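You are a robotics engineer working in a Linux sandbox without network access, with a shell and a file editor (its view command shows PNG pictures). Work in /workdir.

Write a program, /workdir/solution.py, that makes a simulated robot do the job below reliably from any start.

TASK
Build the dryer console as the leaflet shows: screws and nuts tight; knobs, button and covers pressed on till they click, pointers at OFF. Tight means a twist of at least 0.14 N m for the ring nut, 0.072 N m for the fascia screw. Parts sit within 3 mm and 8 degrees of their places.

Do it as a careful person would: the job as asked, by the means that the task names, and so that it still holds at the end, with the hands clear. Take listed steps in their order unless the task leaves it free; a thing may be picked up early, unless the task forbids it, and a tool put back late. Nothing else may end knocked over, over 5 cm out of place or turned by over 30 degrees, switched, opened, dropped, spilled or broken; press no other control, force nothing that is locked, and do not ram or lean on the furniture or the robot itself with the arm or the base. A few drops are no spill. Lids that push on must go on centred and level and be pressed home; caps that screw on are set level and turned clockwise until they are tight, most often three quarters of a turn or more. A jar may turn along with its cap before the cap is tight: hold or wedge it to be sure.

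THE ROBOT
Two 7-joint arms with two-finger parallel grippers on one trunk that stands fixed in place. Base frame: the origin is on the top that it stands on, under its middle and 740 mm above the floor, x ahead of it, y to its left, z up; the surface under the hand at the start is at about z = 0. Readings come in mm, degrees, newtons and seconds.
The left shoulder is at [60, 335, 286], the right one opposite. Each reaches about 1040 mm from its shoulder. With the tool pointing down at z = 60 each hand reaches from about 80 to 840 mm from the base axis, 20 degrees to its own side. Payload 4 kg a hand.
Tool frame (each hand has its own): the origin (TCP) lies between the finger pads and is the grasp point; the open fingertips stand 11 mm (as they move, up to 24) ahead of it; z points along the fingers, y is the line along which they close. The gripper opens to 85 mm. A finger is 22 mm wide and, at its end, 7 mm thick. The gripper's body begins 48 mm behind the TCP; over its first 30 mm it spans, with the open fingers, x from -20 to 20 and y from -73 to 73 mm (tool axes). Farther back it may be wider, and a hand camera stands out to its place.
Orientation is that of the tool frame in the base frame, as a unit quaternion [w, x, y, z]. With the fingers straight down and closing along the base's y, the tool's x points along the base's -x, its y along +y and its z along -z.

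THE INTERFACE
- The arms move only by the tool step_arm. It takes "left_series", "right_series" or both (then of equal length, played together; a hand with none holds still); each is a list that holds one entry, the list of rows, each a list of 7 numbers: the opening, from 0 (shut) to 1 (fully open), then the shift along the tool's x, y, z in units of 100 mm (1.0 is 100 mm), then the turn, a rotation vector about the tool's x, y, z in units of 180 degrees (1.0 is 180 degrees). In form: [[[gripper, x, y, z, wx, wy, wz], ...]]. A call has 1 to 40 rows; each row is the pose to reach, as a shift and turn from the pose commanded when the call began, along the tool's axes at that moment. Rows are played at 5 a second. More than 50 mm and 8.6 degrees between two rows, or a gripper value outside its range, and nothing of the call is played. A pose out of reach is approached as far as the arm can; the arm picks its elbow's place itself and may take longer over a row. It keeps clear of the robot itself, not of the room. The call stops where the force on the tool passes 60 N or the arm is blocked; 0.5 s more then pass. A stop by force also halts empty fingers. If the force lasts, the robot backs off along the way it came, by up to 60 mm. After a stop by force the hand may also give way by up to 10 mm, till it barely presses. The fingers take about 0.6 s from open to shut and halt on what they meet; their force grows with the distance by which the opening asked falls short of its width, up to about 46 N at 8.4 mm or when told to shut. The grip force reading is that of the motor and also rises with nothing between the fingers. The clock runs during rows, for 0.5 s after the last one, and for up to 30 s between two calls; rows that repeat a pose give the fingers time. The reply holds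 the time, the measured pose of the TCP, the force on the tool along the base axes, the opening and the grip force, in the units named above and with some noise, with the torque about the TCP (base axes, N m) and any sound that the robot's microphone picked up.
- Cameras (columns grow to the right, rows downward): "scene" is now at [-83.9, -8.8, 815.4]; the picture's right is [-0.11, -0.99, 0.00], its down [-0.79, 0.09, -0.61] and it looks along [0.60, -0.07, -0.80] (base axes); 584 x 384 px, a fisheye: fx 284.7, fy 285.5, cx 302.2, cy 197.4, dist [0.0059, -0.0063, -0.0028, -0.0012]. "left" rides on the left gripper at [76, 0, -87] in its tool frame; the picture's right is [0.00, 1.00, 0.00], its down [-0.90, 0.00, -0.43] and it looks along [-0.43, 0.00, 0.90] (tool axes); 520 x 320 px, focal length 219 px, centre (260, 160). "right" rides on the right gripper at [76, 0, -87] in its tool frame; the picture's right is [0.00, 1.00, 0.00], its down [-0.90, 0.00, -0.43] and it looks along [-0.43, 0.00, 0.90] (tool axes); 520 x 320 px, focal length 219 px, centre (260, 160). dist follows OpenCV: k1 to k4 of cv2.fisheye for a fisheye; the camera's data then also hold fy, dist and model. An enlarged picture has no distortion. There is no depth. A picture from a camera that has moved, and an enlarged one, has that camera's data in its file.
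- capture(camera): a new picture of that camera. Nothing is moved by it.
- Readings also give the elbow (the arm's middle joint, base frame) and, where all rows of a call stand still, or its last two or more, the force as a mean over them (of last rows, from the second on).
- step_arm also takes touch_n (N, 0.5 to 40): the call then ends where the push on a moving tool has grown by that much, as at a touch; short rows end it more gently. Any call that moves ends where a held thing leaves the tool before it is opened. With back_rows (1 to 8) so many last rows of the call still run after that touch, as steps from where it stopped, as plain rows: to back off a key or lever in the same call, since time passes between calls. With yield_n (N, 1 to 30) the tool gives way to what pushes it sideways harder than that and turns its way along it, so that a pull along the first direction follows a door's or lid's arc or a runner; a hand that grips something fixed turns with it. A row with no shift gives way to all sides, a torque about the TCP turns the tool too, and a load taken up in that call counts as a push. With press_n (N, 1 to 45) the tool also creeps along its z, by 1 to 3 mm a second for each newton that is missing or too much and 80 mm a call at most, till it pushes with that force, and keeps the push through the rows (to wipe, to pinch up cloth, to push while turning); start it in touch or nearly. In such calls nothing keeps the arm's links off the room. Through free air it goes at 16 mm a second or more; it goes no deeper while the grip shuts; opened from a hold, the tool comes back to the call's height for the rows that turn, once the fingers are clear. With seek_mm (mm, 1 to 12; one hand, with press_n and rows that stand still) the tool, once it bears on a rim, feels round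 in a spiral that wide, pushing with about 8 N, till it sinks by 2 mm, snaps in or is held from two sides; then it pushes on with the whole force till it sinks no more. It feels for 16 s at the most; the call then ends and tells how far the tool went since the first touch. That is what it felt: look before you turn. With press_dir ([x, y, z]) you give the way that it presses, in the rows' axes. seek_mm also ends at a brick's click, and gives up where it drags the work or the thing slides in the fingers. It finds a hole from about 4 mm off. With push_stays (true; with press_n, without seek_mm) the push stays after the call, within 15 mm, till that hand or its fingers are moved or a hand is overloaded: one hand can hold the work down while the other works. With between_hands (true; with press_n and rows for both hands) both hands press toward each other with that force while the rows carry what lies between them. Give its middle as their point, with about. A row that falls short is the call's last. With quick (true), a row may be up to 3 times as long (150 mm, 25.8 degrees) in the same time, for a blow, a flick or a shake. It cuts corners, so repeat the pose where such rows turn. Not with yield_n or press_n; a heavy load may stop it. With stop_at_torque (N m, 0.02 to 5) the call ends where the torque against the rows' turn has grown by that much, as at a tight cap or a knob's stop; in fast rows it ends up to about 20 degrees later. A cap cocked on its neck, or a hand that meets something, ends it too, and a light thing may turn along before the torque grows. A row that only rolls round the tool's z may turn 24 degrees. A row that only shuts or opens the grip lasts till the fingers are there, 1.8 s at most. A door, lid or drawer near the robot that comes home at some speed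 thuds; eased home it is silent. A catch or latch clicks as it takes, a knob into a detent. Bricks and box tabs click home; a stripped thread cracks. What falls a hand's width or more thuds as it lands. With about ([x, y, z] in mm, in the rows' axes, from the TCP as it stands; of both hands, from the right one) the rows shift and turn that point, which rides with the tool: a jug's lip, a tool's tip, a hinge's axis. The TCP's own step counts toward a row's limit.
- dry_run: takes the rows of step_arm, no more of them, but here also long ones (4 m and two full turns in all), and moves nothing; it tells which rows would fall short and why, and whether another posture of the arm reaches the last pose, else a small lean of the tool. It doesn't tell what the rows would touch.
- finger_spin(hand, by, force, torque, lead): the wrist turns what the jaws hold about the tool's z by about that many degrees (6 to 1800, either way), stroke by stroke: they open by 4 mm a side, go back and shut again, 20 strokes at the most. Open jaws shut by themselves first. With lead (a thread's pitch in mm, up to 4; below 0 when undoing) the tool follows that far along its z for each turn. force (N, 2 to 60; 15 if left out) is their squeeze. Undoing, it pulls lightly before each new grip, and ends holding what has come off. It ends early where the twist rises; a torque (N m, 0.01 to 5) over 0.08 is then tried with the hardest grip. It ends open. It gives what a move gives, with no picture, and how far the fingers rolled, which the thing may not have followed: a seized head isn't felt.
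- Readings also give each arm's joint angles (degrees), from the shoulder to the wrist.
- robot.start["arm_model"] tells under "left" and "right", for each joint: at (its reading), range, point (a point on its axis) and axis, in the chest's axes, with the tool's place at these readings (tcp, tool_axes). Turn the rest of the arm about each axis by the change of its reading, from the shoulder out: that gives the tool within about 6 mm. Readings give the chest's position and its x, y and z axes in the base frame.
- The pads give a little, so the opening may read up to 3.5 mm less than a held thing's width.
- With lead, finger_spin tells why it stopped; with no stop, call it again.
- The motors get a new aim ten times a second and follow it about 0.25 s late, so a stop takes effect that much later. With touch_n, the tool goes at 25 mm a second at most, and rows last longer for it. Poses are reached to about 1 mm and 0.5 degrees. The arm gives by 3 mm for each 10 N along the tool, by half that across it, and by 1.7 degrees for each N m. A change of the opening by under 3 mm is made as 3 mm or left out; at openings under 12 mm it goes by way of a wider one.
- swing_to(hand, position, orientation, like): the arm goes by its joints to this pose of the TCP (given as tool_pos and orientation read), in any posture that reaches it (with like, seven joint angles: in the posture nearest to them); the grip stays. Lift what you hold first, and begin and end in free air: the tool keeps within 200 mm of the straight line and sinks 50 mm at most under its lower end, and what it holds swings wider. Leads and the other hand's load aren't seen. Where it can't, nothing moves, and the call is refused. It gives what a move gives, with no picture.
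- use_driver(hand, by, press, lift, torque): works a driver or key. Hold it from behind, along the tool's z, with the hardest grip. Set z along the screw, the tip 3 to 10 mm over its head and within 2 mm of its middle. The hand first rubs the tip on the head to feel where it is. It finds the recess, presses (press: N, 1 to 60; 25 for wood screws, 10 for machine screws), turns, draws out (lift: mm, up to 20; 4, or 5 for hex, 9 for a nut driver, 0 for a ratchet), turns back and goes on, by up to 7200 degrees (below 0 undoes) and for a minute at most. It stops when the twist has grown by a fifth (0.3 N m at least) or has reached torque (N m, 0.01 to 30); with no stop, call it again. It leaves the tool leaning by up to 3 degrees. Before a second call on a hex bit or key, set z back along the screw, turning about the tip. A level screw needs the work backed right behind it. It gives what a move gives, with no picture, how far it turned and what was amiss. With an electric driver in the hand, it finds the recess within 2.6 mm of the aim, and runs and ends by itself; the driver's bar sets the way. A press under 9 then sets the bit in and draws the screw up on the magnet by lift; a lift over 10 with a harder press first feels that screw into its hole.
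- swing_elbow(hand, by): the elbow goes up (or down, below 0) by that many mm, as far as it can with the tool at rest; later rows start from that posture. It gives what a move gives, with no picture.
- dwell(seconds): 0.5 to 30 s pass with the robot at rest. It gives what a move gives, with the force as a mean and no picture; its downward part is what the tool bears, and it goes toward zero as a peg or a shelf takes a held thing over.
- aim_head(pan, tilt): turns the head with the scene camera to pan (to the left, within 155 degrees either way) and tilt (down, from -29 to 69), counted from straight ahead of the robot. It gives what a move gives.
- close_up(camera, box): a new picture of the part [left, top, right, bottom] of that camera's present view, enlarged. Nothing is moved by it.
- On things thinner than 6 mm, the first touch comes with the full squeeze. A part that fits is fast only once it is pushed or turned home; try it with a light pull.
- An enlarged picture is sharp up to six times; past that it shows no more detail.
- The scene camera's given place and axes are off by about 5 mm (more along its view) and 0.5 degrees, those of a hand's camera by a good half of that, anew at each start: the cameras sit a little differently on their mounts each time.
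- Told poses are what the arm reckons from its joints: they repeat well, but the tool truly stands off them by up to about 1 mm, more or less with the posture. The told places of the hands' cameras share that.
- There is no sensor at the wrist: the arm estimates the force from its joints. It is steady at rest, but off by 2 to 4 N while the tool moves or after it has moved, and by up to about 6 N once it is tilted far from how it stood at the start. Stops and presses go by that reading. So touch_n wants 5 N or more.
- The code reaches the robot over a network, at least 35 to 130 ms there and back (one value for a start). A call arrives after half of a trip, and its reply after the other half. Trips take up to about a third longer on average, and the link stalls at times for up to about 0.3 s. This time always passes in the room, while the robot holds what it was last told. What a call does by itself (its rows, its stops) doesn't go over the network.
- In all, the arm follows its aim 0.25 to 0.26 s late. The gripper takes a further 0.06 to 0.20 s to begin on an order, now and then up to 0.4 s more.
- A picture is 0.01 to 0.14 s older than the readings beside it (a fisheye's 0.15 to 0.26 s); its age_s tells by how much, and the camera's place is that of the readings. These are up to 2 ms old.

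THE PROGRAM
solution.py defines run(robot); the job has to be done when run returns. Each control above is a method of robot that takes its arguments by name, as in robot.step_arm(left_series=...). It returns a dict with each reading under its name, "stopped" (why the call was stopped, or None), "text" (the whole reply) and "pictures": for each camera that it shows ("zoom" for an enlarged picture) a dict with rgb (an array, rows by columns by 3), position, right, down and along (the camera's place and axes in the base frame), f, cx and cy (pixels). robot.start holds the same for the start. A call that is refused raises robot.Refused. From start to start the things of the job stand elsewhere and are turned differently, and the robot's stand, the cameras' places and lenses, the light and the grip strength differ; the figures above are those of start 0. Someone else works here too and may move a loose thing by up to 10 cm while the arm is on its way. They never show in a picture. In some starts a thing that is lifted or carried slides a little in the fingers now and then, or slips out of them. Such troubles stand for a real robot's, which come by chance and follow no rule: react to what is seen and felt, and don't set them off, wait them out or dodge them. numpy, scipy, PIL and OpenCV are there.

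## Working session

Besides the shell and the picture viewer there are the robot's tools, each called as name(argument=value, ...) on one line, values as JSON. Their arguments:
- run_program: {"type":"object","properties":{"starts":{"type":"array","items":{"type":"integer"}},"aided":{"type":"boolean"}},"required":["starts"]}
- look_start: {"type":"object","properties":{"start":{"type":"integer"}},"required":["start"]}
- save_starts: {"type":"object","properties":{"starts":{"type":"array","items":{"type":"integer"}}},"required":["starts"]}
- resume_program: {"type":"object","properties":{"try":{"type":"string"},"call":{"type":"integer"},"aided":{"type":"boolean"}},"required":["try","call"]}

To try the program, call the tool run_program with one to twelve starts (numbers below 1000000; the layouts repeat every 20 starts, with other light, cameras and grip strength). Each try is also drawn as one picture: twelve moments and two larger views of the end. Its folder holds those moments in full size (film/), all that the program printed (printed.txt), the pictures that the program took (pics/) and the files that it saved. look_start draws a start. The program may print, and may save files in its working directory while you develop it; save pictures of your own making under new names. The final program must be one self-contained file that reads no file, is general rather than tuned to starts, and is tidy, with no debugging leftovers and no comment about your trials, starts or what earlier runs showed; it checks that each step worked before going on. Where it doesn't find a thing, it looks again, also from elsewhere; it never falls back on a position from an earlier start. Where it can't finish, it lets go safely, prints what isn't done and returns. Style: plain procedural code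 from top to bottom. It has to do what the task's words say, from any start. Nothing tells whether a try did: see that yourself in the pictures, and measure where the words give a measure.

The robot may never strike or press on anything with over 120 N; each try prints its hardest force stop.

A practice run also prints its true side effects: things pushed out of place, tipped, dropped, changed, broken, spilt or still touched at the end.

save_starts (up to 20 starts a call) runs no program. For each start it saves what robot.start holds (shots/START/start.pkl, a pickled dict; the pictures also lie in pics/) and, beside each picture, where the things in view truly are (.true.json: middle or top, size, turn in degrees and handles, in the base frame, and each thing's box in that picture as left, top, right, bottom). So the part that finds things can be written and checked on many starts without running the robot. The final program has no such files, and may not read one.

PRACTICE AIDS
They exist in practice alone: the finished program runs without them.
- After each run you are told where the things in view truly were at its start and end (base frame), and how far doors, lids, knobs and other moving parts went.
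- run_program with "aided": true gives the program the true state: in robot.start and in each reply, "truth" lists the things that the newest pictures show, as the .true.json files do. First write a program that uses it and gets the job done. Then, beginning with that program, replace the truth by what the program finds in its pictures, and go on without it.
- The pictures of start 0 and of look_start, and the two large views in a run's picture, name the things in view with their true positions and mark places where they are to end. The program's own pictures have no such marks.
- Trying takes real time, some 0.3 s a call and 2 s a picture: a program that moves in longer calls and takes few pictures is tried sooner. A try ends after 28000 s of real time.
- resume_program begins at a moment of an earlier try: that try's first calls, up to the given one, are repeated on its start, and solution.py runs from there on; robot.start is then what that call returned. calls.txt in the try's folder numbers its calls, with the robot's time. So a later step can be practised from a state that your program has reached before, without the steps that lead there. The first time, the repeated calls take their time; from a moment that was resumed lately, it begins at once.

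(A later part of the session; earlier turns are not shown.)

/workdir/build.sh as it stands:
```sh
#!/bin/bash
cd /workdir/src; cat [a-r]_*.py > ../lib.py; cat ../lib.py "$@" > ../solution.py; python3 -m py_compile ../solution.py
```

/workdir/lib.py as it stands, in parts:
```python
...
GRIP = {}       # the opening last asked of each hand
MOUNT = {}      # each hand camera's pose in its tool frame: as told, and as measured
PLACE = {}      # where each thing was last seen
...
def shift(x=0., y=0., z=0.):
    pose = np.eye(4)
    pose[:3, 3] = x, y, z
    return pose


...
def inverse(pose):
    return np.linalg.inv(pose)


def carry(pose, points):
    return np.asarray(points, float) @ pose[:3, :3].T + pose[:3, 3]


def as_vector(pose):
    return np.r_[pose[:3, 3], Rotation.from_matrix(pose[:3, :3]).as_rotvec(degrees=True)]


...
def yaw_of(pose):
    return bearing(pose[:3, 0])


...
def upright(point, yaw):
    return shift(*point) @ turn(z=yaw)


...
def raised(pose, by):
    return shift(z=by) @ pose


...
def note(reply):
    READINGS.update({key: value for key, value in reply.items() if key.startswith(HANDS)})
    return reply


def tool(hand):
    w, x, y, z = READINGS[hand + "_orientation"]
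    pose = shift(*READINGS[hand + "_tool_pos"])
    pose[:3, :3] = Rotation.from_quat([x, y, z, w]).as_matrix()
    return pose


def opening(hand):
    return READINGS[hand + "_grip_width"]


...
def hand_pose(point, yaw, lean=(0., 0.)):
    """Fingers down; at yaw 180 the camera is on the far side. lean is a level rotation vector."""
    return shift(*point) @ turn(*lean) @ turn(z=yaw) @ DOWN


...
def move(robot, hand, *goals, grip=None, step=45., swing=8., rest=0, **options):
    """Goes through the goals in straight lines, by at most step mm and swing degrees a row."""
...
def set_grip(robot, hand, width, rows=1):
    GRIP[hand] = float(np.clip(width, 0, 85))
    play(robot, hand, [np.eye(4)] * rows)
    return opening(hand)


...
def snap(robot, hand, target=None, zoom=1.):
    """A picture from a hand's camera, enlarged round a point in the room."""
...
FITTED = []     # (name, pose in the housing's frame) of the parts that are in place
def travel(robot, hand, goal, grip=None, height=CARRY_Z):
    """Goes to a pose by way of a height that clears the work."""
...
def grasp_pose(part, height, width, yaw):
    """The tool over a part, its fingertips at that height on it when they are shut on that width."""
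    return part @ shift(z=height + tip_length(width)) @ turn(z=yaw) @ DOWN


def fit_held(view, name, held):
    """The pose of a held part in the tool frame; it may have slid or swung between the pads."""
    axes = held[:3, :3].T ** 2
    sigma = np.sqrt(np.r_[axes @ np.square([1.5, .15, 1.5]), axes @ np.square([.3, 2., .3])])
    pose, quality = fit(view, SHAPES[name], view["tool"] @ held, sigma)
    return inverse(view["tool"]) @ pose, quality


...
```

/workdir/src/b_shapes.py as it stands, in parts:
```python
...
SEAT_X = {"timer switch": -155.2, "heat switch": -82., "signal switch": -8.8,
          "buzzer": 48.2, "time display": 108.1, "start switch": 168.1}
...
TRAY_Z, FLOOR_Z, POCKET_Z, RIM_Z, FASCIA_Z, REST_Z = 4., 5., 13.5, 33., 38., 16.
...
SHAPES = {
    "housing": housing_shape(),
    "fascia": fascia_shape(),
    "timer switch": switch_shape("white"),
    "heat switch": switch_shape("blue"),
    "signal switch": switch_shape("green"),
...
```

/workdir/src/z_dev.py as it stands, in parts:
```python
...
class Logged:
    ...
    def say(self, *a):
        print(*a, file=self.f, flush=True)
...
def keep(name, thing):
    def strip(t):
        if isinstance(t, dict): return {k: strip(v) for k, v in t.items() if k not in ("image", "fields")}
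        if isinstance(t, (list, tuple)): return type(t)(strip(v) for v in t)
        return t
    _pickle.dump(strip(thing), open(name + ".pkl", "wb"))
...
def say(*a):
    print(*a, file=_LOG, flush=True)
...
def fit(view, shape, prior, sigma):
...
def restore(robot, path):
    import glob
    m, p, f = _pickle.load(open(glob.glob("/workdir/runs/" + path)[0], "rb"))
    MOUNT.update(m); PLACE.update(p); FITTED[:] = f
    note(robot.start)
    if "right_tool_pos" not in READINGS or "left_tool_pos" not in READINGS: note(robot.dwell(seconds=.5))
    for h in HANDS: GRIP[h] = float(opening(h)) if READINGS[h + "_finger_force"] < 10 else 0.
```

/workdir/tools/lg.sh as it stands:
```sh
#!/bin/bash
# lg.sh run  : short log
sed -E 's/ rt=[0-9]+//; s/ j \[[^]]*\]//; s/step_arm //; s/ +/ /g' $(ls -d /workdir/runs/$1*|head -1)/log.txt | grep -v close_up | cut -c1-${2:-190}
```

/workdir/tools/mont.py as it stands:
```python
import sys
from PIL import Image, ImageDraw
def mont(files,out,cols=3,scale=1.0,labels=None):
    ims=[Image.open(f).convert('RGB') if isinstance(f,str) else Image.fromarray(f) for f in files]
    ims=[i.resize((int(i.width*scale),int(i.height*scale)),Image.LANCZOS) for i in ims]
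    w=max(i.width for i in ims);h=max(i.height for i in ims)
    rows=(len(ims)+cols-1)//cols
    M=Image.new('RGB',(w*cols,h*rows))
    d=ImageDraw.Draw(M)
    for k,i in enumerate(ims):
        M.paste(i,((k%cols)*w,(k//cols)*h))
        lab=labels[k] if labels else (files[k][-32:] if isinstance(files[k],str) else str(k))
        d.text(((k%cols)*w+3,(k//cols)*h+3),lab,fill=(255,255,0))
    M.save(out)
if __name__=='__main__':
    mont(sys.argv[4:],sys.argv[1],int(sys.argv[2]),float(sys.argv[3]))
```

View /workdir/view/a.png

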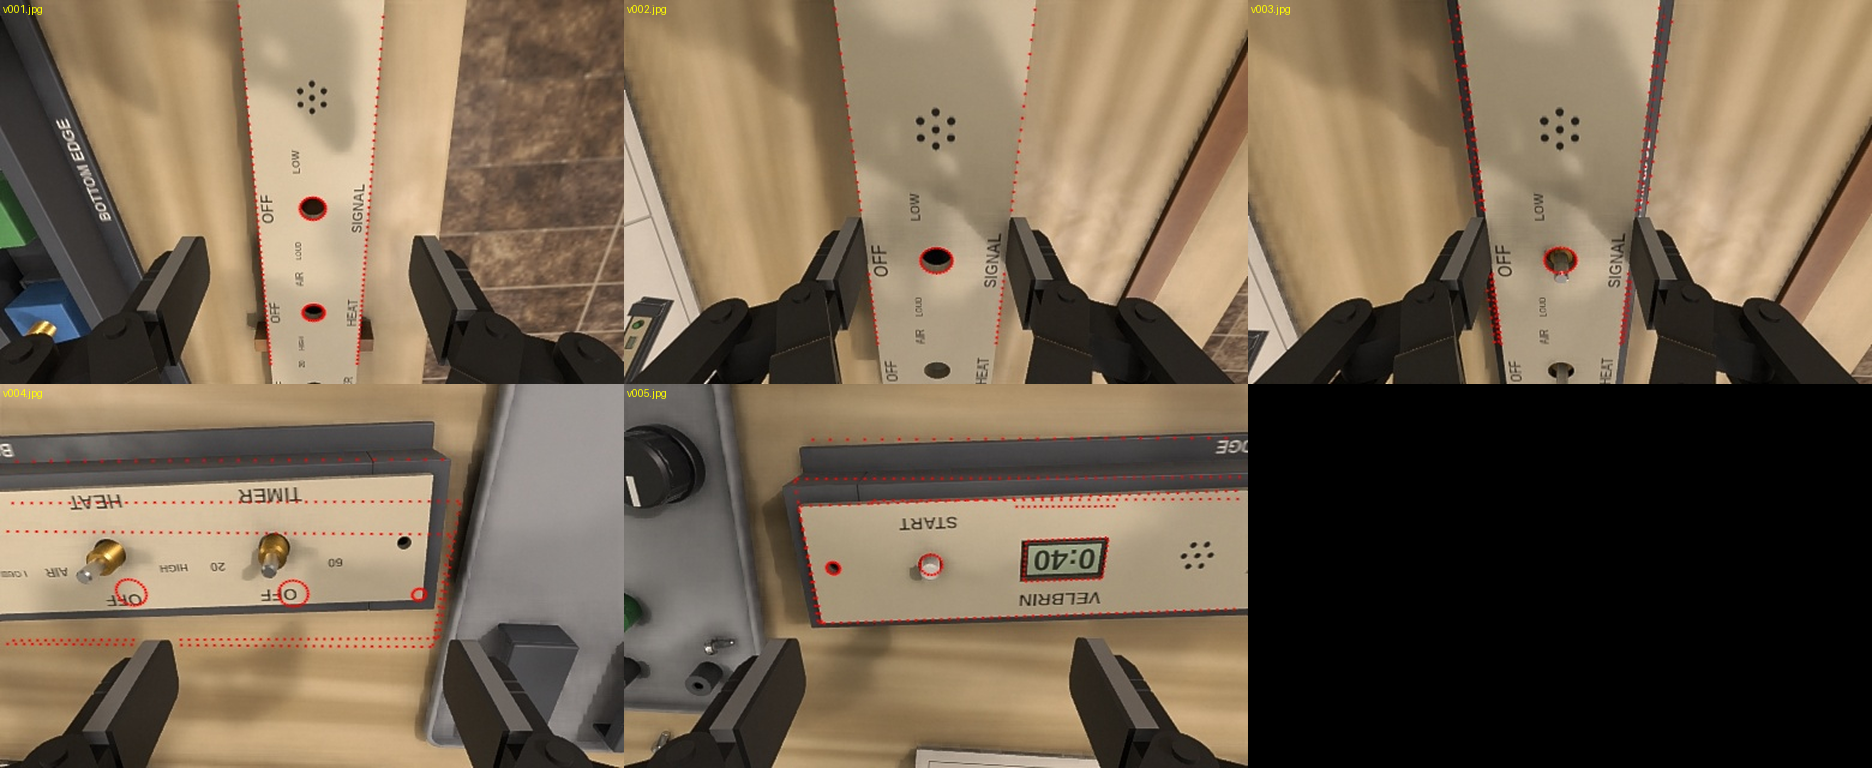

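```bash
cd /workdir
cat > src/t_2.py <<'EOF'
def run(robot):
    robot=Logged(robot); restore(robot,'013_start0/state.pkl')
    move(robot,'right',hand_pose((520,-450,180),180))
    hand='left'; name='ring nut'
    H=upright((514.5,-131,0),101)
    part=upright((496,223,4),95)
    g=grasp_pose(part,1.,21.4,90)
    travel(robot,hand,raised(g,45),grip=40)
    v=snap(robot,hand,carry(part,[0,0,5]),5)
    part,q=fit(v,SHAPES[name],part,[2,2,.7,.2,.2,.01])
    part=upright([*part[:2,3],4.],yaw_of(part))
    g=grasp_pose(part,1.,21.4,90)
    move(robot,hand,raised(g,15),grip=32); move(robot,hand,g,touch_n=10)
    say('width',set_grip(robot,hand,0))
    held=inverse(tool(hand))@part; held[1,3]=0
    seat=shift(SEAT_X['signal switch'],0,FASCIA_Z)
    goal=H@seat@inverse(held)
    travel(robot,hand,raised(goal,32),height=110)
    v=snap(robot,hand,carry(H@seat,[0,0,15]),2.2)
    held,q=fit_held(v,name,held); say('held',as_vector(held))
    v['covers'].append((v['tool']@held,SHAPES[name]))
    F,q=fit(v,SHAPES['fascia'],H@shift(z=33),[1.5,1.5,.7,.1,.1,.3]); H=F@shift(z=-33)
    goal=H@seat@inverse(held)
    move(robot,hand,raised(goal,26))
    r=move(robot,hand,raised(goal,0),touch_n=6)
    say('depth',as_vector(inverse(goal)@tool(hand)))
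    v=snap(robot,hand,carry(H@seat,[0,0,10]),5); fit_held(v,name,held)
    for i in range(2):
        r=note(robot.finger_spin(hand=hand,by=1080,force=15,torque=.17,lead=1.))
        say('depth',as_vector(inverse(goal)@tool(hand)), r['left_wrist_torque'])
        v=snap(robot,hand,carry(H@seat,[0,0,10]),5); fit(v,SHAPES[name],H@seat@shift(z=3),[.5,.5,4,.3,.3,.01])
    PLACE['housing']=H
    keep('state',(MOUNT,PLACE,FITTED))
EOF
./build.sh z_dev.py t_2.py
```

```text
(no output)
```

resume_program(try="013_start0", call=118)

```text
start 0: the program crashed; ended at 165 s after 1 calls; force stops 0; side effects: none; picture: runs/014_start0/film.png
truly, at the start (base frame, mm): console housing middle [508.0, -134.0, 17.0], turned 99.0 degrees; timer switch middle [632.0, -508.0, 32.0], turned 96.0 degrees; heat switch middle [560.0, -515.0, 32.0], turned 96.0 degrees; signal switch middle [704.0, -500.0, 32.0], turned 96.0 degrees; buzzer middle [697.0, -415.0, 17.0], turned 96.0 degrees; time display middle [623.0, -423.0, 21.0], turned 96.0 degrees; start switch middle [554.0, -431.0, 26.0], turned 96.0 degrees; console fascia middle [673.0, -126.0, 19.0], turned 93.0 degrees; ring nut middle [628.0, 233.0, 8.0], turned 95.0 degrees; control knob middle [632.0, 177.0, 17.0], turned 95.0 degrees; ring nut middle [562.0, 228.0, 8.0], turned 95.0 degrees; control knob middle [566.0, 171.0, 17.0], turned 95.0 degrees; ring nut middle [496.0, 223.0, 8.0], turned 95.0 degrees; control knob middle [501.0, 166.0, 17.0], turned 95.0 degrees; start button middle [412.0, 203.0, 11.0], turned 38.0 degrees; fascia screw middle [304.0, 197.0, 4.0], turned -21.0 degrees
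truly, at the end (base frame, mm): console housing middle [514.0, -132.0, 17.0], turned 101.0 degrees; signal switch middle [513.0, -141.0, 33.0], turned 101.0 degrees; buzzer middle [505.0, -85.0, 18.0], turned 117.0 degrees; time display middle [491.0, -26.0, 22.0], turned 101.0 degrees; start switch middle [483.0, 33.0, 27.0], turned 101.0 degrees; console fascia middle [515.0, -131.0, 36.0], turned 101.0 degrees; ring nut middle [628.0, 233.0, 8.0], turned 95.0 degrees; control knob middle [632.0, 177.0, 17.0], turned 95.0 degrees; ring nut middle [562.0, 228.0, 8.0], turned 95.0 degrees; control knob middle [566.0, 171.0, 17.0], turned 95.0 degrees; ring nut middle [496.0, 223.0, 8.0], turned 95.0 degrees; control knob middle [501.0, 166.0, 17.0], turned 95.0 degrees; start button middle [412.0, 203.0, 11.0], turned 38.0 degrees; fascia screw middle [304.0, 197.0, 4.0], turned -21.0 degrees; fascia screw middle [397.0, 148.0, 8.0], turned -73.0 degrees; knob tray middle [503.0, 226.0, 9.0], turned 95.0 degrees
Traceback (most recent call last):
  File "solution.py", line 770, in run
    move(robot,'right',hand_pose((520,-450,180),180))
    ~~~~^^^^^^^^^^^^^^^^^^^^^^^^^^^^^^^^^^^^^^^^^^^^^
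  File "solution.py", line 298, in move
    reply = play(robot, hand, [back @ hand_pose(t[:3], t[3], t[4:]) for t in path[:count]], **options)
  File "solution.py", line 278, in play
    return note(robot.step_arm(**{hand + "_series": [rows]}, **options))
                ~~~~~~~~~~~~~~^^^^^^^^^^^^^^^^^^^^^^^^^^^^^^^^^^^^^^^^^
  File "solution.py", line 724, in call
    r = getattr(self._r, name)(**k)
Refused: 1.0011764705882353 is not a number from 0 to 1
```

```bash
cd /workdir && tools/lg.sh 014 500; cd runs/014_start0; python3 ../../tools/mont.py ../../view/a.png 3 1.2 v0*.jpg; tail -2 calls.txt
```

```text
1 REFUSED 1.0011764705882353 is not a number from 0 to 1
117 161.8 s close_up
118 164.9 s step_armTraceback (most recent call last):
  File "/workdir/runs/014_start0/../../tools/mont.py", line 16, in <module>
    mont(sys.argv[4:],sys.argv[1],int(sys.argv[2]),float(sys.argv[3]))
    ~~~~^^^^^^^^^^^^^^^^^^^^^^^^^^^^^^^^^^^^^^^^^^^^^^^^^^^^^^^^^^^^^^
  File "/workdir/runs/014_start0/../../tools/mont.py", line 4, in mont
    ims=[Image.open(f).convert('RGB') if isinstance(f,str) else Image.fromarray(f) for f in files]
         ~~~~~~~~~~^^^
    fp = builtins.open(filename, "rb")
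FileNotFoundError: [Errno 2] No such file or directory: 'v0*.jpg'
```

View /workdir/view/a.png

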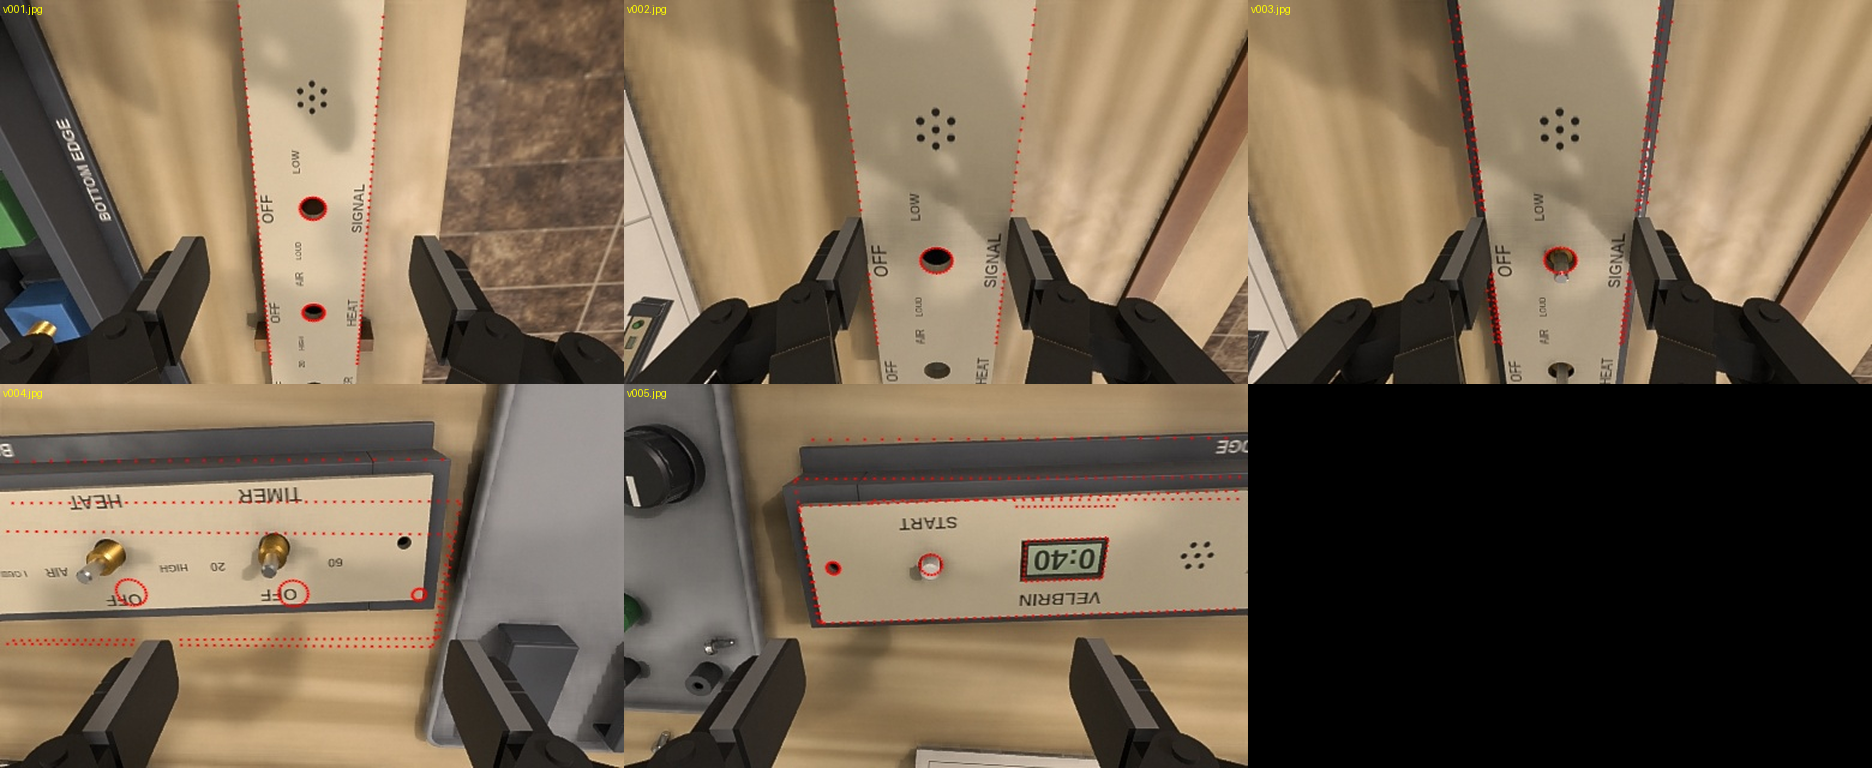

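```bash
cd /workdir && sed -i 's/GRIP\[h\] = float(opening(h)) if/GRIP[h] = min(85., float(opening(h))) if/' src/z_dev.py && ./build.sh z_dev.py t_2.py && cat > tools/vv.sh <<'EOF'
#!/bin/bash
# vv.sh run cols scale [numbers...] : montage of overlays
d=$(ls -d /workdir/runs/$1*|head -1); c=$2; s=$3; shift 3; rm -f /workdir/view/a.png; cd $d
if [ $# = 0 ]; then f=$(ls v*.jpg); else f=""; for n in "$@"; do f="$f $(printf v%03d.jpg $n)"; done; fi
python3 /workdir/tools/mont.py /workdir/view/a.png $c $s $f 2>&1 | tail -1
EOF
chmod +x tools/vv.sh
```

```text
(no output)
```

resume_program(try="013_start0", call=118)

```text
start 0: the program ran to its end; ended at 312 s after 15 calls; force stops 0; side effects: none; picture: runs/015_start0/film.png
truly, at the start (base frame, mm): console housing middle [508.0, -134.0, 17.0], turned 99.0 degrees; timer switch middle [632.0, -508.0, 32.0], turned 96.0 degrees; heat switch middle [560.0, -515.0, 32.0], turned 96.0 degrees; signal switch middle [704.0, -500.0, 32.0], turned 96.0 degrees; buzzer middle [697.0, -415.0, 17.0], turned 96.0 degrees; time display middle [623.0, -423.0, 21.0], turned 96.0 degrees; start switch middle [554.0, -431.0, 26.0], turned 96.0 degrees; console fascia middle [673.0, -126.0, 19.0], turned 93.0 degrees; ring nut middle [628.0, 233.0, 8.0], turned 95.0 degrees; control knob middle [632.0, 177.0, 17.0], turned 95.0 degrees; ring nut middle [562.0, 228.0, 8.0], turned 95.0 degrees; control knob middle [566.0, 171.0, 17.0], turned 95.0 degrees; ring nut middle [496.0, 223.0, 8.0], turned 95.0 degrees; control knob middle [501.0, 166.0, 17.0], turned 95.0 degrees; start button middle [412.0, 203.0, 11.0], turned 38.0 degrees; fascia screw middle [304.0, 197.0, 4.0], turned -21.0 degrees
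truly, at the end (base frame, mm): console housing middle [514.0, -131.0, 17.0], turned 101.0 degrees; timer switch middle [541.0, -284.0, 33.0], turned 101.0 degrees; heat switch middle [527.0, -212.0, 33.0], turned 101.0 degrees; signal switch middle [513.0, -141.0, 33.0], turned 100.0 degrees; time display middle [491.0, -26.0, 22.0], turned 101.0 degrees; start switch middle [483.0, 34.0, 27.0], turned 101.0 degrees; console fascia middle [515.0, -131.0, 36.0], turned 101.0 degrees; ring nut middle [628.0, 233.0, 8.0], turned 95.0 degrees; control knob middle [632.0, 177.0, 17.0], turned 95.0 degrees; ring nut middle [562.0, 228.0, 8.0], turned 95.0 degrees; control knob middle [566.0, 171.0, 17.0], turned 95.0 degrees; ring nut middle [516.0, -140.0, 43.0], turned 56.0 degrees; control knob middle [501.0, 166.0, 17.0], turned 95.0 degrees; start button middle [412.0, 203.0, 11.0], turned 38.0 degrees; end cover middle [475.0, -522.0, 15.0], turned 96.0 degrees; fascia screw middle [396.0, 148.0, 7.0], turned -119.0 degrees
```

```bash
cd /workdir && tools/lg.sh 015 500; tools/vv.sh 015 3 1; tail -2 runs/015*/calls.txt
```

```text
1 t=167.7 r 11 [519.6, -451.0, 178.2] F [0.2, -1.3, 0.8] w 85.1 0.2 
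2 t=170.2 l 6 [495.7, 223.1, 74.0] F [-1.4, 0.8, 1.5] w 39.5 0.1 
 fit v001 ring nut q=0.64 pose [495.49 222.48 3.6 -0. -0.02 95. ] d [-0.48 0.55 -0.4 -0.01 -0.01 -0. ]
4 t=171.6 l 1 [496.0, 223.6, 45.2] F [-2.5, 0.8, 0.1] w 31.9 0.0 
5 t=172.8 l 1 {'touch_n': 10} [495.3, 221.9, 28.6] F [-1.3, 2.1, 0.9] w 31.9 0.0 
6 t=174.5 l 1 [495.3, 221.9, 28.4] F [-1.7, 2.3, 2.4] w 22.1 46.1 
width 22.1
7 t=177.6 l 12 [514.1, -140.7, 93.1] F [-2.3, 1.1, 0.8] w 22.1 45.8 
 fit v002 ring nut q=0.73 pose [ 514.45 -141.16 67.48 -1.09 -1.26 100.98] d [-0.05 0.18 -1.19 -0.94 -0.02 0. ]
held [ 0.12 0.04 25.59 127.17 -126.56 -1.44]
 fit v002 fascia q=0.76 pose [ 514.01 -131.92 33.51 0.07 0.02 101.17] d [-0.81 0.66 0.51 0.05 -0.03 0.17]
9 t=178.6 l 1 [517.0, -139.7, 90.8] F [-0.6, 1.3, 0.0] w 22.1 46.1 
10 t=180.4 l 1 {'touch_n': 6} [515.2, -140.7, 68.6] F [-1.7, 1.4, 2.4] w 22.1 45.8 STOP stopped in row 1 (left hand): the force on the tool changed by as much as was asked; the c
depth [-1.01 0.19 -4.49 0.17 0.31 -0.04]
 fit v003 ring nut q=0.64 pose [ 514.71 -141.06 42.92 0.05 -0.31 101.33] d [ 0.05 0.17 -0.22 0.05 0.01 -0. ]
12 t=242.5 finger_spin l {'by': 1080, 'force': 15, 'torque': 0.17, 'lead': 1.0} [516.5, -140.4, 67.3] F [-1.8, 0.9, 1.1] w 32.8 0.0 fingers rolled:960.0 strokes:6
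depth [ 0.35 0.15 -3.21 -0.88 0.63 -119.88] [-0.22, -0.23, -0.09]
 fit v004 ring nut q=0.72 pose [ 516.06 -140.96 41.31 0.1 0.03 101.17] d [-0.46 -0.25 -0.19 0.02 -0.02 -0. ]
14 t=312.0 finger_spin l {'by': 1080, 'force': 15, 'torque': 0.17, 'lead': 1.0} [515.1, -140.6, 65.9] F [-1.3, 1.3, 0.4] w 32.5 0.1 fingers rolled:890.0 strokes:6
depth [ -1.03 0.07 -1.79 -1.57 0.64 -129.76] [-0.06, 0.02, -0.02]
 fit v005 ring nut q=0.74 pose [ 515.78 -141.06 38.69 0.12 0.02 101.17] d [-0.51 0.04 -2.81 0.03 -0.04 0. ]
132 312.0 s finger_spin
133 312.1 s close_up
```

View /workdir/view/a.png

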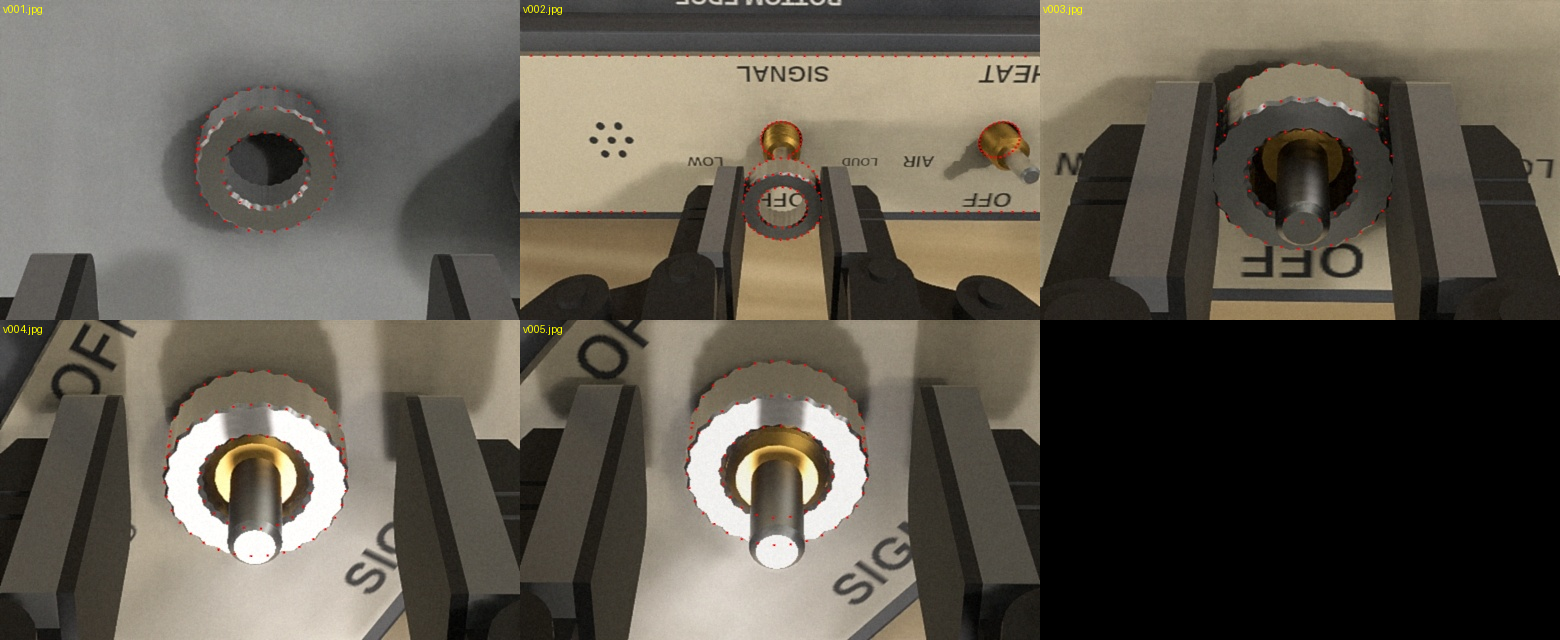

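```bash
cd /workdir && cat > src/t_2.py <<'EOF'
def simple(robot,hand,name,part,w,h,seat,up,zoom,force,yaw=90):
    H=PLACE['housing']
    g=grasp_pose(part,h,w,yaw)
    travel(robot,hand,raised(g,45),grip=w+20)
    v=snap(robot,hand,carry(part,[0,0,12]),zoom)
    part,q=fit(v,SHAPES[name],part,[2,2,.7,.2,.2,2 if SHAPES[name]['period'] else .01])
    part=upright([*part[:2,3],4.],yaw_of(part))
    g=grasp_pose(part,h,w,yaw)
    move(robot,hand,raised(g,22),grip=w+12); move(robot,hand,g,touch_n=10)
    say('width',set_grip(robot,hand,0))
    held=inverse(tool(hand))@part; held[1,3]=0
    goal=H@seat@inverse(held)
    travel(robot,hand,raised(goal,up+10),height=125)
    v=snap(robot,hand,carry(H@seat,[0,0,25]),1.8)
    held,q=fit_held(v,name,held); say('held',as_vector(held))
    v['covers'].append((v['tool']@held,SHAPES[name]))
    F,q=fit(v,SHAPES['fascia'],H@shift(z=33),[1.5,1.5,.7,.1,.1,.3]); H=F@shift(z=-33)
    goal=H@seat@inverse(held)
    move(robot,hand,raised(goal,up))
    for f in force:
        r=move(robot,hand,raised(goal,-14),touch_n=f)
        say('depth',f,as_vector(inverse(goal)@tool(hand)))
    v=snap(robot,hand,carry(H@seat,[0,0,10]),3); fit_held(v,name,held)
    set_grip(robot,hand,w+12,2)
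    move(robot,hand,raised(tool(hand),40))
    v=snap(robot,hand,carry(H@seat,[0,0,10]),3); fit(v,SHAPES[name],H@seat,[1,1,3,.3,.3,2 if SHAPES[name]['period'] else .01])
def run(robot):
    robot=Logged(robot); restore(robot,'015_start0/state.pkl')
    hand='left'; name='ring nut'; H=PLACE['housing']; seat=shift(SEAT_X['signal switch'],0,FASCIA_Z)
    r=note(robot.finger_spin(hand=hand,by=1080,force=15,torque=.17,lead=1.))
    say(r['text'][:600])
    v=snap(robot,hand,carry(H@seat,[0,0,10]),5); fit(v,SHAPES[name],H@seat,[.5,.5,4,.3,.3,.01])
    GRIP[hand]=opening(hand)
    move(robot,hand,raised(tool(hand),40))
    simple(robot,'left','control knob',upright((501,166,4),95),30,12,shift(SEAT_X['signal switch'],0,40),25,4,(6,15,25,35))
    simple(robot,'left','start button',upright((412,203,4),95),22,4,shift(SEAT_X['start switch'],0,40),12,4,(6,15,25,35))
    simple(robot,'right','end cover',upright((475,-522,4),96),36,13,shift(-212,0,26),18,2.5,(6,15,25,35))
    keep('state',(MOUNT,PLACE,FITTED))
EOF
sed -i "s/^    simple(robot,'right','end cover'/    move(robot,'left',raised(tool('left'),60)); move(robot,'left',hand_pose((500,300,180),180))\n&/" src/t_2.py
./build.sh z_dev.py t_2.py
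```

```text
(no output)
```

resume_program(try="015_start0", call=132)

```text
start 0: the program ran to its end; ended at 411 s after 53 calls; force stops 0; side effects: none; picture: runs/016_start0/film.png
truly, at the start (base frame, mm): console housing middle [508.0, -134.0, 17.0], turned 99.0 degrees; timer switch middle [632.0, -508.0, 32.0], turned 96.0 degrees; heat switch middle [560.0, -515.0, 32.0], turned 96.0 degrees; signal switch middle [704.0, -500.0, 32.0], turned 96.0 degrees; buzzer middle [697.0, -415.0, 17.0], turned 96.0 degrees; time display middle [623.0, -423.0, 21.0], turned 96.0 degrees; start switch middle [554.0, -431.0, 26.0], turned 96.0 degrees; console fascia middle [673.0, -126.0, 19.0], turned 93.0 degrees; ring nut middle [628.0, 233.0, 8.0], turned 95.0 degrees; control knob middle [632.0, 177.0, 17.0], turned 95.0 degrees; ring nut middle [562.0, 228.0, 8.0], turned 95.0 degrees; control knob middle [566.0, 171.0, 17.0], turned 95.0 degrees; ring nut middle [496.0, 223.0, 8.0], turned 95.0 degrees; control knob middle [501.0, 166.0, 17.0], turned 95.0 degrees; start button middle [412.0, 203.0, 11.0], turned 38.0 degrees; fascia screw middle [304.0, 197.0, 4.0], turned -21.0 degrees
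truly, at the end (base frame, mm): console housing middle [515.0, -131.0, 17.0], turned 101.0 degrees; timer switch middle [542.0, -284.0, 33.0], turned 101.0 degrees; heat switch middle [528.0, -212.0, 33.0], turned 101.0 degrees; time display middle [492.0, -26.0, 22.0], turned 101.0 degrees; start switch middle [483.0, 34.0, 27.0], turned 101.0 degrees; console fascia middle [515.0, -131.0, 36.0], turned 101.0 degrees; ring nut middle [628.0, 233.0, 8.0], turned 95.0 degrees; control knob middle [632.0, 177.0, 17.0], turned 95.0 degrees; ring nut middle [562.0, 228.0, 8.0], turned 95.0 degrees; control knob middle [566.0, 171.0, 17.0], turned 95.0 degrees; ring nut middle [517.0, -140.0, 42.0], turned 94.0 degrees; control knob middle [517.0, -140.0, 53.0], turned 101.0 degrees; start button middle [483.0, 34.0, 47.0], turned 47.0 degrees; end cover middle [556.0, -339.0, 39.0], turned 102.0 degrees; fascia screw middle [396.0, 148.0, 8.0], turned -119.0 degrees; end cover middle [465.0, -438.0, 15.0], turned 96.0 degrees
```

```bash
cd /workdir && tools/lg.sh 016 330 | sed 's/STOP stopped in row [0-9]* ([a-z]* hand): the force on the tool changed by as much as was asked; the c\?/TOUCH/' | grep -vE "^(left|right)_|^chest|^head"; tools/vv.sh 016 4 .9; tail -2 runs/016*/calls.txt
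```

```text
1 t=350.0 finger_spin l {'by': 1080, 'force': 15, 'torque': 0.17, 'lead': 1.0} [516.0, -140.2, 65.0] F [-1.3, 1.3, 0.5] w 32.5 0.0 STOP the twist at the wrist rose to the torque asked for fingers rolled:322.0 strokes:4
time: 350.0
 fit v001 ring nut q=0.75 pose [ 515.58 -140.55 37.83 0.03 0.01 101.17] d [ 0.03 0.13 -0.68 -0.03 0.01 0. ]
3 t=350.9 l 1 [515.9, -139.7, 104.1] F [0.2, 2.0, 0.5] w 32.5 0.0 
4 t=355.5 l 20 [500.0, 165.9, 85.6] F [-1.4, 2.2, 1.8] w 50.4 0.0 
 fit v002 control knob q=0.83 pose [501.55 165.5 6.51 -0.01 -0.08 95. ] d [-0.55 -0.51 2.51 -0.06 -0.04 -0. ]
6 t=357.0 l 1 [501.0, 165.4, 61.5] F [-0.6, 1.4, 2.3] w 42.3 0.0 
7 t=358.4 l 1 {'touch_n': 10} [501.8, 165.1, 39.7] F [-1.5, 1.5, 1.8] w 42.3 0.2 
8 t=359.6 l 1 [501.7, 165.1, 39.7] F [-1.0, 2.2, 1.7] w 31.9 46.2 
width 31.9
9 t=362.1 l 10 [515.4, -140.2, 111.0] F [-0.6, 1.2, 1.2] w 31.9 46.1 
 fit v003 control knob q=0.66 pose [ 515.22 -140.81 76.93 0.39 0.34 100.88] d [ 0.07 0.08 0.91 0.44 0.06 -0. ]
held [ -0.19 -0.07 34.79 -127.15 126.81 -0.29]
 fit v003 fascia q=0.74 pose [ 513.83 -132.79 34.53 0.1 0.15 101.25] d [-0.82 0.34 1.02 0.1 0.05 0.08]
11 t=363.1 l 1 [515.4, -141.9, 101.9] F [0.6, 1.9, 2.0] w 31.9 45.9 
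12 t=365.1 l 1 {'touch_n': 6} [516.1, -141.0, 76.7] F [-0.9, 2.7, 1.4] w 31.9 45.9 TOUCH
depth 6 [ 0.59 -0.26 -0.38 0.03 0.17 0.04]
13 t=366.4 l 1 {'touch_n': 15} [516.5, -141.0, 76.6] F [-1.0, 2.2, 2.2] w 31.9 46.0 TOUCH
depth 15 [ 0.98 -0.18 -0.28 0.07 -0.29 -0.07]
14 t=367.6 l 1 {'touch_n': 25} [516.5, -141.2, 76.3] F [-5.1, 7.6, 21.1] w 31.9 45.6 
depth 25 [ 0.94 0.02 0.02 -0.11 0.39 -0.07]
15 t=368.7 l 1 {'touch_n': 35} [517.0, -140.9, 71.8] F [-10.1, 14.7, 35.1] w 31.9 46.1 heard:snap
depth 35 [ 1.47 -0.19 4.53 0.01 0.28 -0.3 ]
 fit v004 control knob q=0.77 pose [ 516.39 -140.86 41.59 1.58 2.11 101.58] d [ 0.06 0.58 4.11 2.49 0.03 -0. ]
17 t=370.4 l 2 [516.9, -140.8, 71.7] F [-2.3, 1.7, 1.3] w 41.7 0.1 
18 t=371.2 l 1 [514.5, -141.6, 87.4] F [-0.4, 1.1, 0.2] w 41.7 0.0 
 fit v005 control knob q=0.83 pose [ 517.02 -141.03 41.9 -0.04 0.14 101.25] d [ 0.1 -1.5 0.37 -0.08 0.09 -0. ]
20 t=373.9 l 10 [413.1, 203.4, 78.0] F [-0.8, 1.6, 0.0] w 41.7 0.1 
 fit v006 start button q=0.86 pose [411.84 202.08 3.3 -0.02 -0. 95. ] d [-0.9 0.24 -0.7 -0.01 0.01 -0. ]
22 t=375.4 l 1 [411.8, 201.9, 53.7] F [-0.5, 1.0, 1.4] w 33.6 0.0 
23 t=376.8 l 1 {'touch_n': 10} [412.2, 202.7, 32.4] F [0.2, 0.7, 0.8] w 33.6 0.1 
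24 t=377.9 l 1 [412.2, 202.7, 32.4] F [0.3, 0.8, 0.8] w 21.6 45.4 
width 21.6
25 t=380.5 l 9 [482.0, 32.6, 90.7] F [0.4, 1.6, 1.2] w 21.6 45.6 
 fit v007 start button q=0.66 pose [480.58 32.21 60.22 0.13 0.06 101.18] d [ 0.04 0.6 -2. -0.19 0.07 0. ]
held [ -1.01 -0.05 30.4 127.31 -127.21 -0.4 ]
 fit v007 fascia q=0.79 pose [ 513.9 -132.42 33.8 0.04 0.01 101.3 ] d [-0.47 0.21 0.29 -0.03 0.01 0.13]
27 t=381.4 l 1 [481.8, 32.3, 82.7] F [-0.9, 0.8, 1.6] w 21.6 46.4 
28 t=382.8 l 1 {'touch_n': 6} [482.5, 32.5, 73.8] F [1.1, -0.7, 0.4] w 21.6 46.0 TOUCH
depth 6 [ 0.38 0.26 -2.54 0.05 -0.01 -0.13]
29 t=384.2 l 1 {'touch_n': 15} [482.4, 32.2, 69.5] F [-2.2, 1.3, 2.2] w 21.6 45.4 TOUCH
depth 15 [ 0.24 0.52 1.76 0.05 -0.01 -0.13]
30 t=385.2 l 1 {'touch_n': 25} [482.8, 32.2, 69.4] F [-6.2, 3.9, 22.1] w 21.6 45.9 
depth 25 [ 0.64 0.6 1.86 -0.2 0.19 -0.13]
31 t=386.3 l 1 {'touch_n': 35} [483.7, 32.9, 62.3] F [-6.6, 5.8, 31.4] w 21.6 45.4 heard:snap
depth 35 [ 1.68 0.07 8.95 -0.22 0.42 -0.13]
 fit v008 start button q=0.83 pose [481.55 31.96 37.87 -0.21 0.14 101.58] d [-0.02 1.06 5.65 0.38 -0.03 -0. ]
33 t=388.6 l 2 [483.2, 33.2, 62.6] F [-1.8, 2.1, 0.2] w 34.4 0.1 
34 t=389.4 l 1 [481.6, 33.5, 85.6] F [-0.6, 1.5, -0.4] w 34.4 0.0 
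 fit v009 start button q=0.83 pose [481.55 32.43 38.75 0.01 -0.08 101.3 ] d [-0.1 -0.58 -2.11 -0.07 -0.03 -0. ]
36 t=390.5 l 2 [481.1, 33.4, 145.6] F [-1.1, 1.2, 0.0] w 34.4 0.0 
37 t=392.4 l 6 [500.5, 300.4, 180.6] F [-1.6, 0.6, 0.1] w 34.4 0.0 
38 t=394.6 r 4 [473.9, -520.9, 84.7] F [0.5, -0.1, 0.5] w 56.3 0.1 
 fit v010 end cover q=0.81 pose [ 474.46 -520.88 3.26 -0.01 -0.08 96.31] d [ 1.17 0.42 -0.74 -0.06 -0.04 0.31]
40 t=396.0 r 1 [474.8, -521.1, 62.6] F [0.7, -1.3, 0.6] w 48.4 0.0 
41 t=397.4 r 1 {'touch_n': 10} [474.2, -520.3, 39.3] F [1.5, -1.4, 0.9] w 48.4 0.1 
42 t=399.1 r 1 [474.4, -520.4, 39.8] F [1.1, -1.7, 0.5] w 36.1 45.6 
width 36.1
43 t=401.4 r 8 [555.0, -340.3, 90.3] F [0.2, -0.9, -1.6] w 36.1 45.3 
 fit v011 end cover q=0.82 pose [ 554.96 -340.21 54.3 -0.52 -0.21 101.05] d [ 0. 0.36 -0.23 -0.33 -0. 0.05]
held [ -0.28 -0. 36.03 127.13 -126.97 -0.49]
 fit v011 fascia q=0.77 pose [ 514.51 -130.24 33.71 0.07 0.03 101.32] d [ 1.55 -0.82 0.2 0. 0. 0.15]
45 t=402.3 r 1 [557.2, -337.7, 80.3] F [0.8, -0.7, -0.7] w 36.1 45.3 
46 t=403.8 r 1 {'touch_n': 6} [557.0, -337.9, 68.7] F [-1.1, -1.7, 0.3] w 36.1 45.6 TOUCH
depth 6 [ 0.26 -0.06 -6.07 -0.1 0.03 -0.09]
47 t=405.3 r 1 {'touch_n': 15} [557.6, -337.4, 64.2] F [0.3, -1.8, -1.3] w 36.1 45.3 TOUCH
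depth 15 [ 0.99 -0.43 -1.58 -0.09 -0.08 -0.09]
48 t=406.7 r 1 {'touch_n': 25} [556.8, -338.3, 64.0] F [-3.1, -3.3, 0.4] w 36.1 45.3 TOUCH
depth 25 [ 0.03 0.3 -1.37 0.14 -0.06 0.03]
49 t=407.9 r 1 {'touch_n': 35} [556.0, -338.3, 61.2] F [-9.3, -5.0, 23.6] w 36.1 45.8 heard:snap
depth 35 [-0.73 0.14 1.44 0.06 0.74 -0.09]
 fit v012 end cover q=0.93 pose [ 555.93 -338.37 26.53 0.86 0.84 101.57] d [-0. 0. 1.1 1.67 -0. 0.09]
51 t=410.2 r 2 [555.9, -338.4, 62.4] F [1.6, -0.1, 0.3] w 47.9 0.0 heard:pop
52 t=410.9 r 1 [556.9, -337.3, 88.8] F [-0.8, -1.7, -1.2] w 47.9 0.1 
 fit v013 end cover q=0.95 pose [ 555.53 -338.18 27.61 0.02 -0.04 101.67] d [ 0.05 0.58 1.01 -0.07 -0.01 0.35]
184 410.9 s step_arm
185 411.0 s close_up
```

View /workdir/view/a.png

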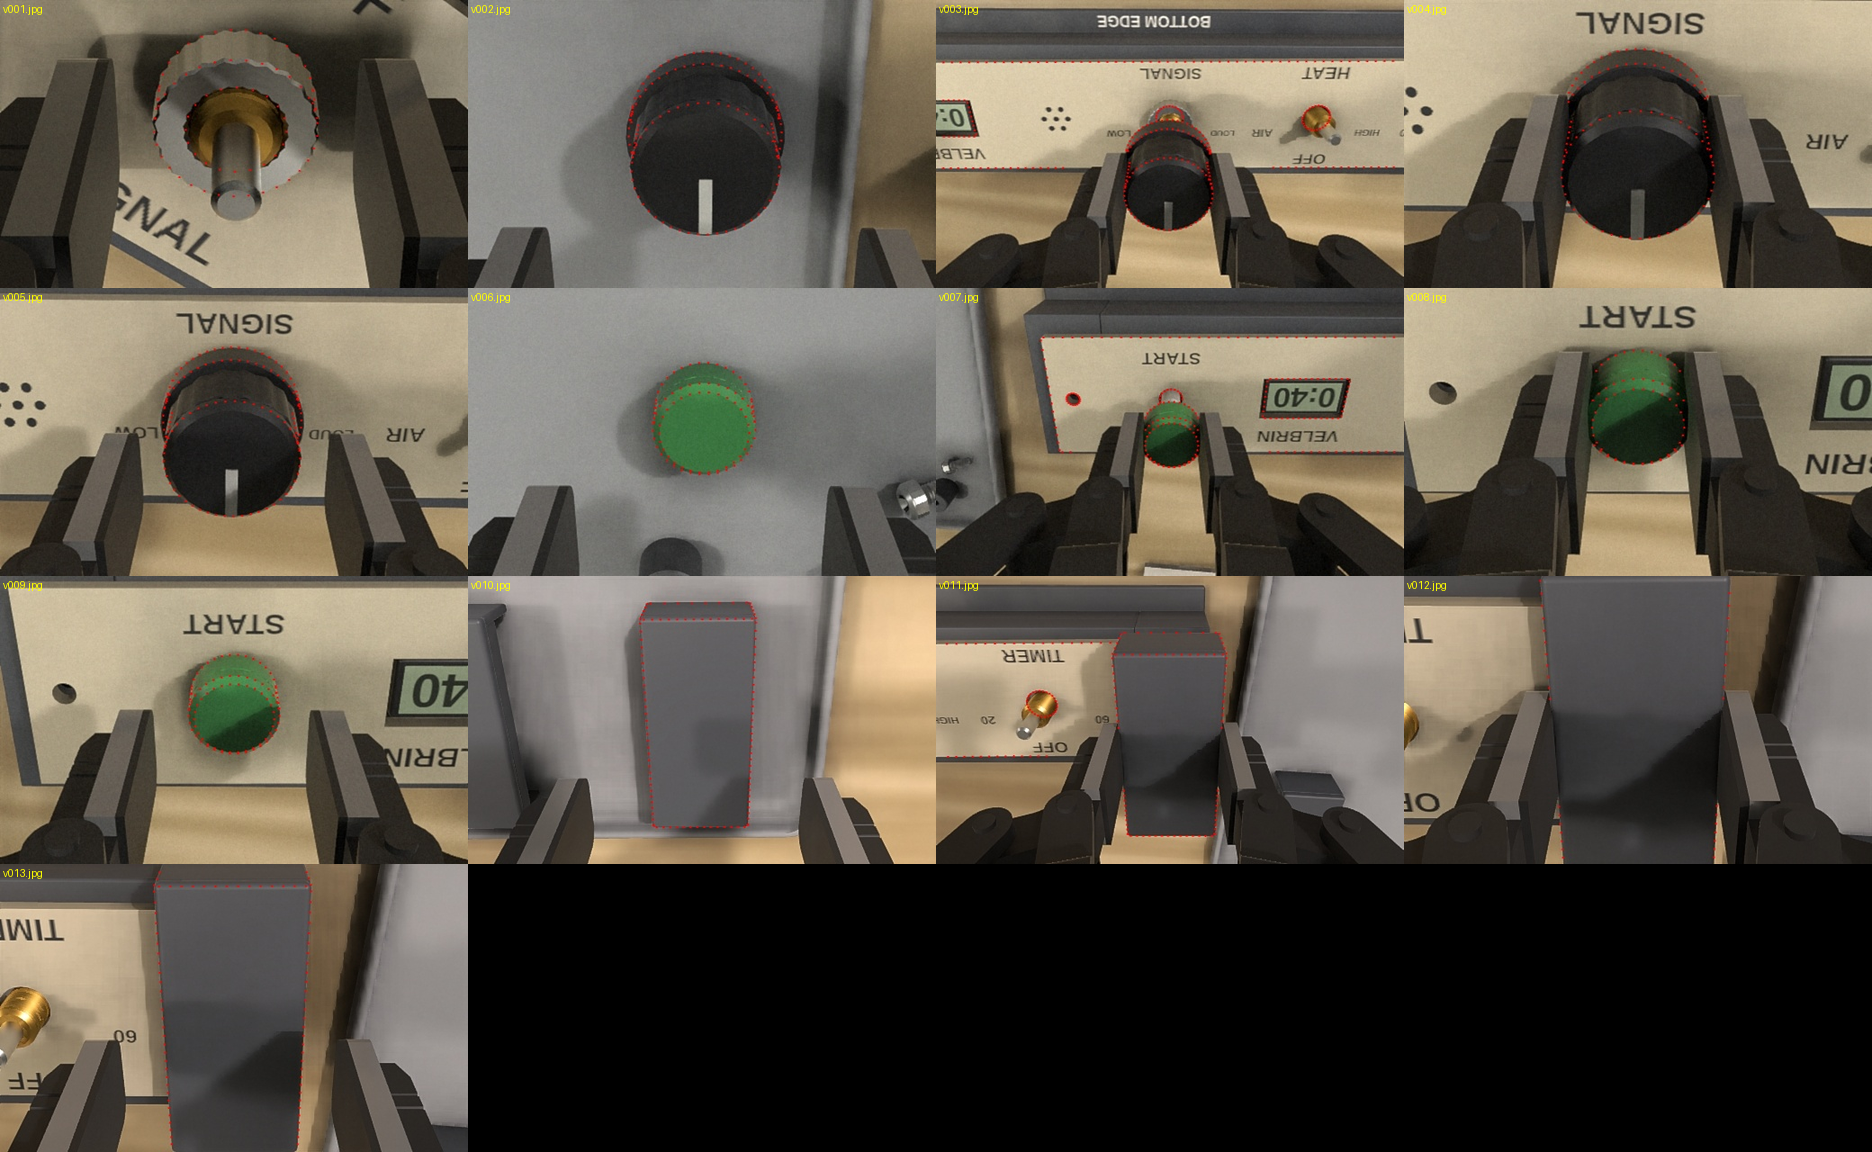

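```bash
cd /workdir
cat > src/t_2.py <<'EOF'
def run(robot):
    robot=Logged(robot); restore(robot,'011_start0/state.pkl')
    out={}
    def around(hand,key,p,z,zoom,yaws=(70,140,220,290)):
        for i,y in enumerate(yaws):
            travel(robot,hand,hand_pose((p[0],p[1],z),y),grip=70,height=z)
            out.setdefault(key,[]).append(snap(robot,hand,p,zoom))
        return yaws[::-1]
    y=(70,140,220,290)
    for key,p,z,zoom in (('heat switch',(563.8,-514,30),100,3),('time display',(625.7,-421.5,20),90,3.3),('start switch',(554,-429.5,25),90,4),('buzzer',(697,-413,17),85,4.5),('end cover',(474.5,-521,15),85,2)):
        y=around('right',key,p,z,zoom,y)
    move(robot,'right',hand_pose((520,-450,180),180))
    y=(70,140,220,290)
    for key,p,z,zoom in (('control knob',(566,171,17),75,3.8),('ring nut',(562,228,8),65,6),('start button',(412,202,10),60,5.5),('screw1',(397,148,8),55,6),('post',(375,170,12),60,2.5),('screw2',(304,197,4),55,6)):
        y=around('left',key,p,z,zoom,y)
    keep('multi',out)
EOF
./build.sh z_dev.py t_2.py; sed -n 14,21p runs/011_start0/calls.txt
```

```text
14 29.5 s step_arm
15 29.6 s close_up
16 29.7 s close_up
17 29.7 s close_up
18 29.8 s close_up
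19 39.0 s step_arm
20 39.0 s close_up
21 39.9 s step_arm
```

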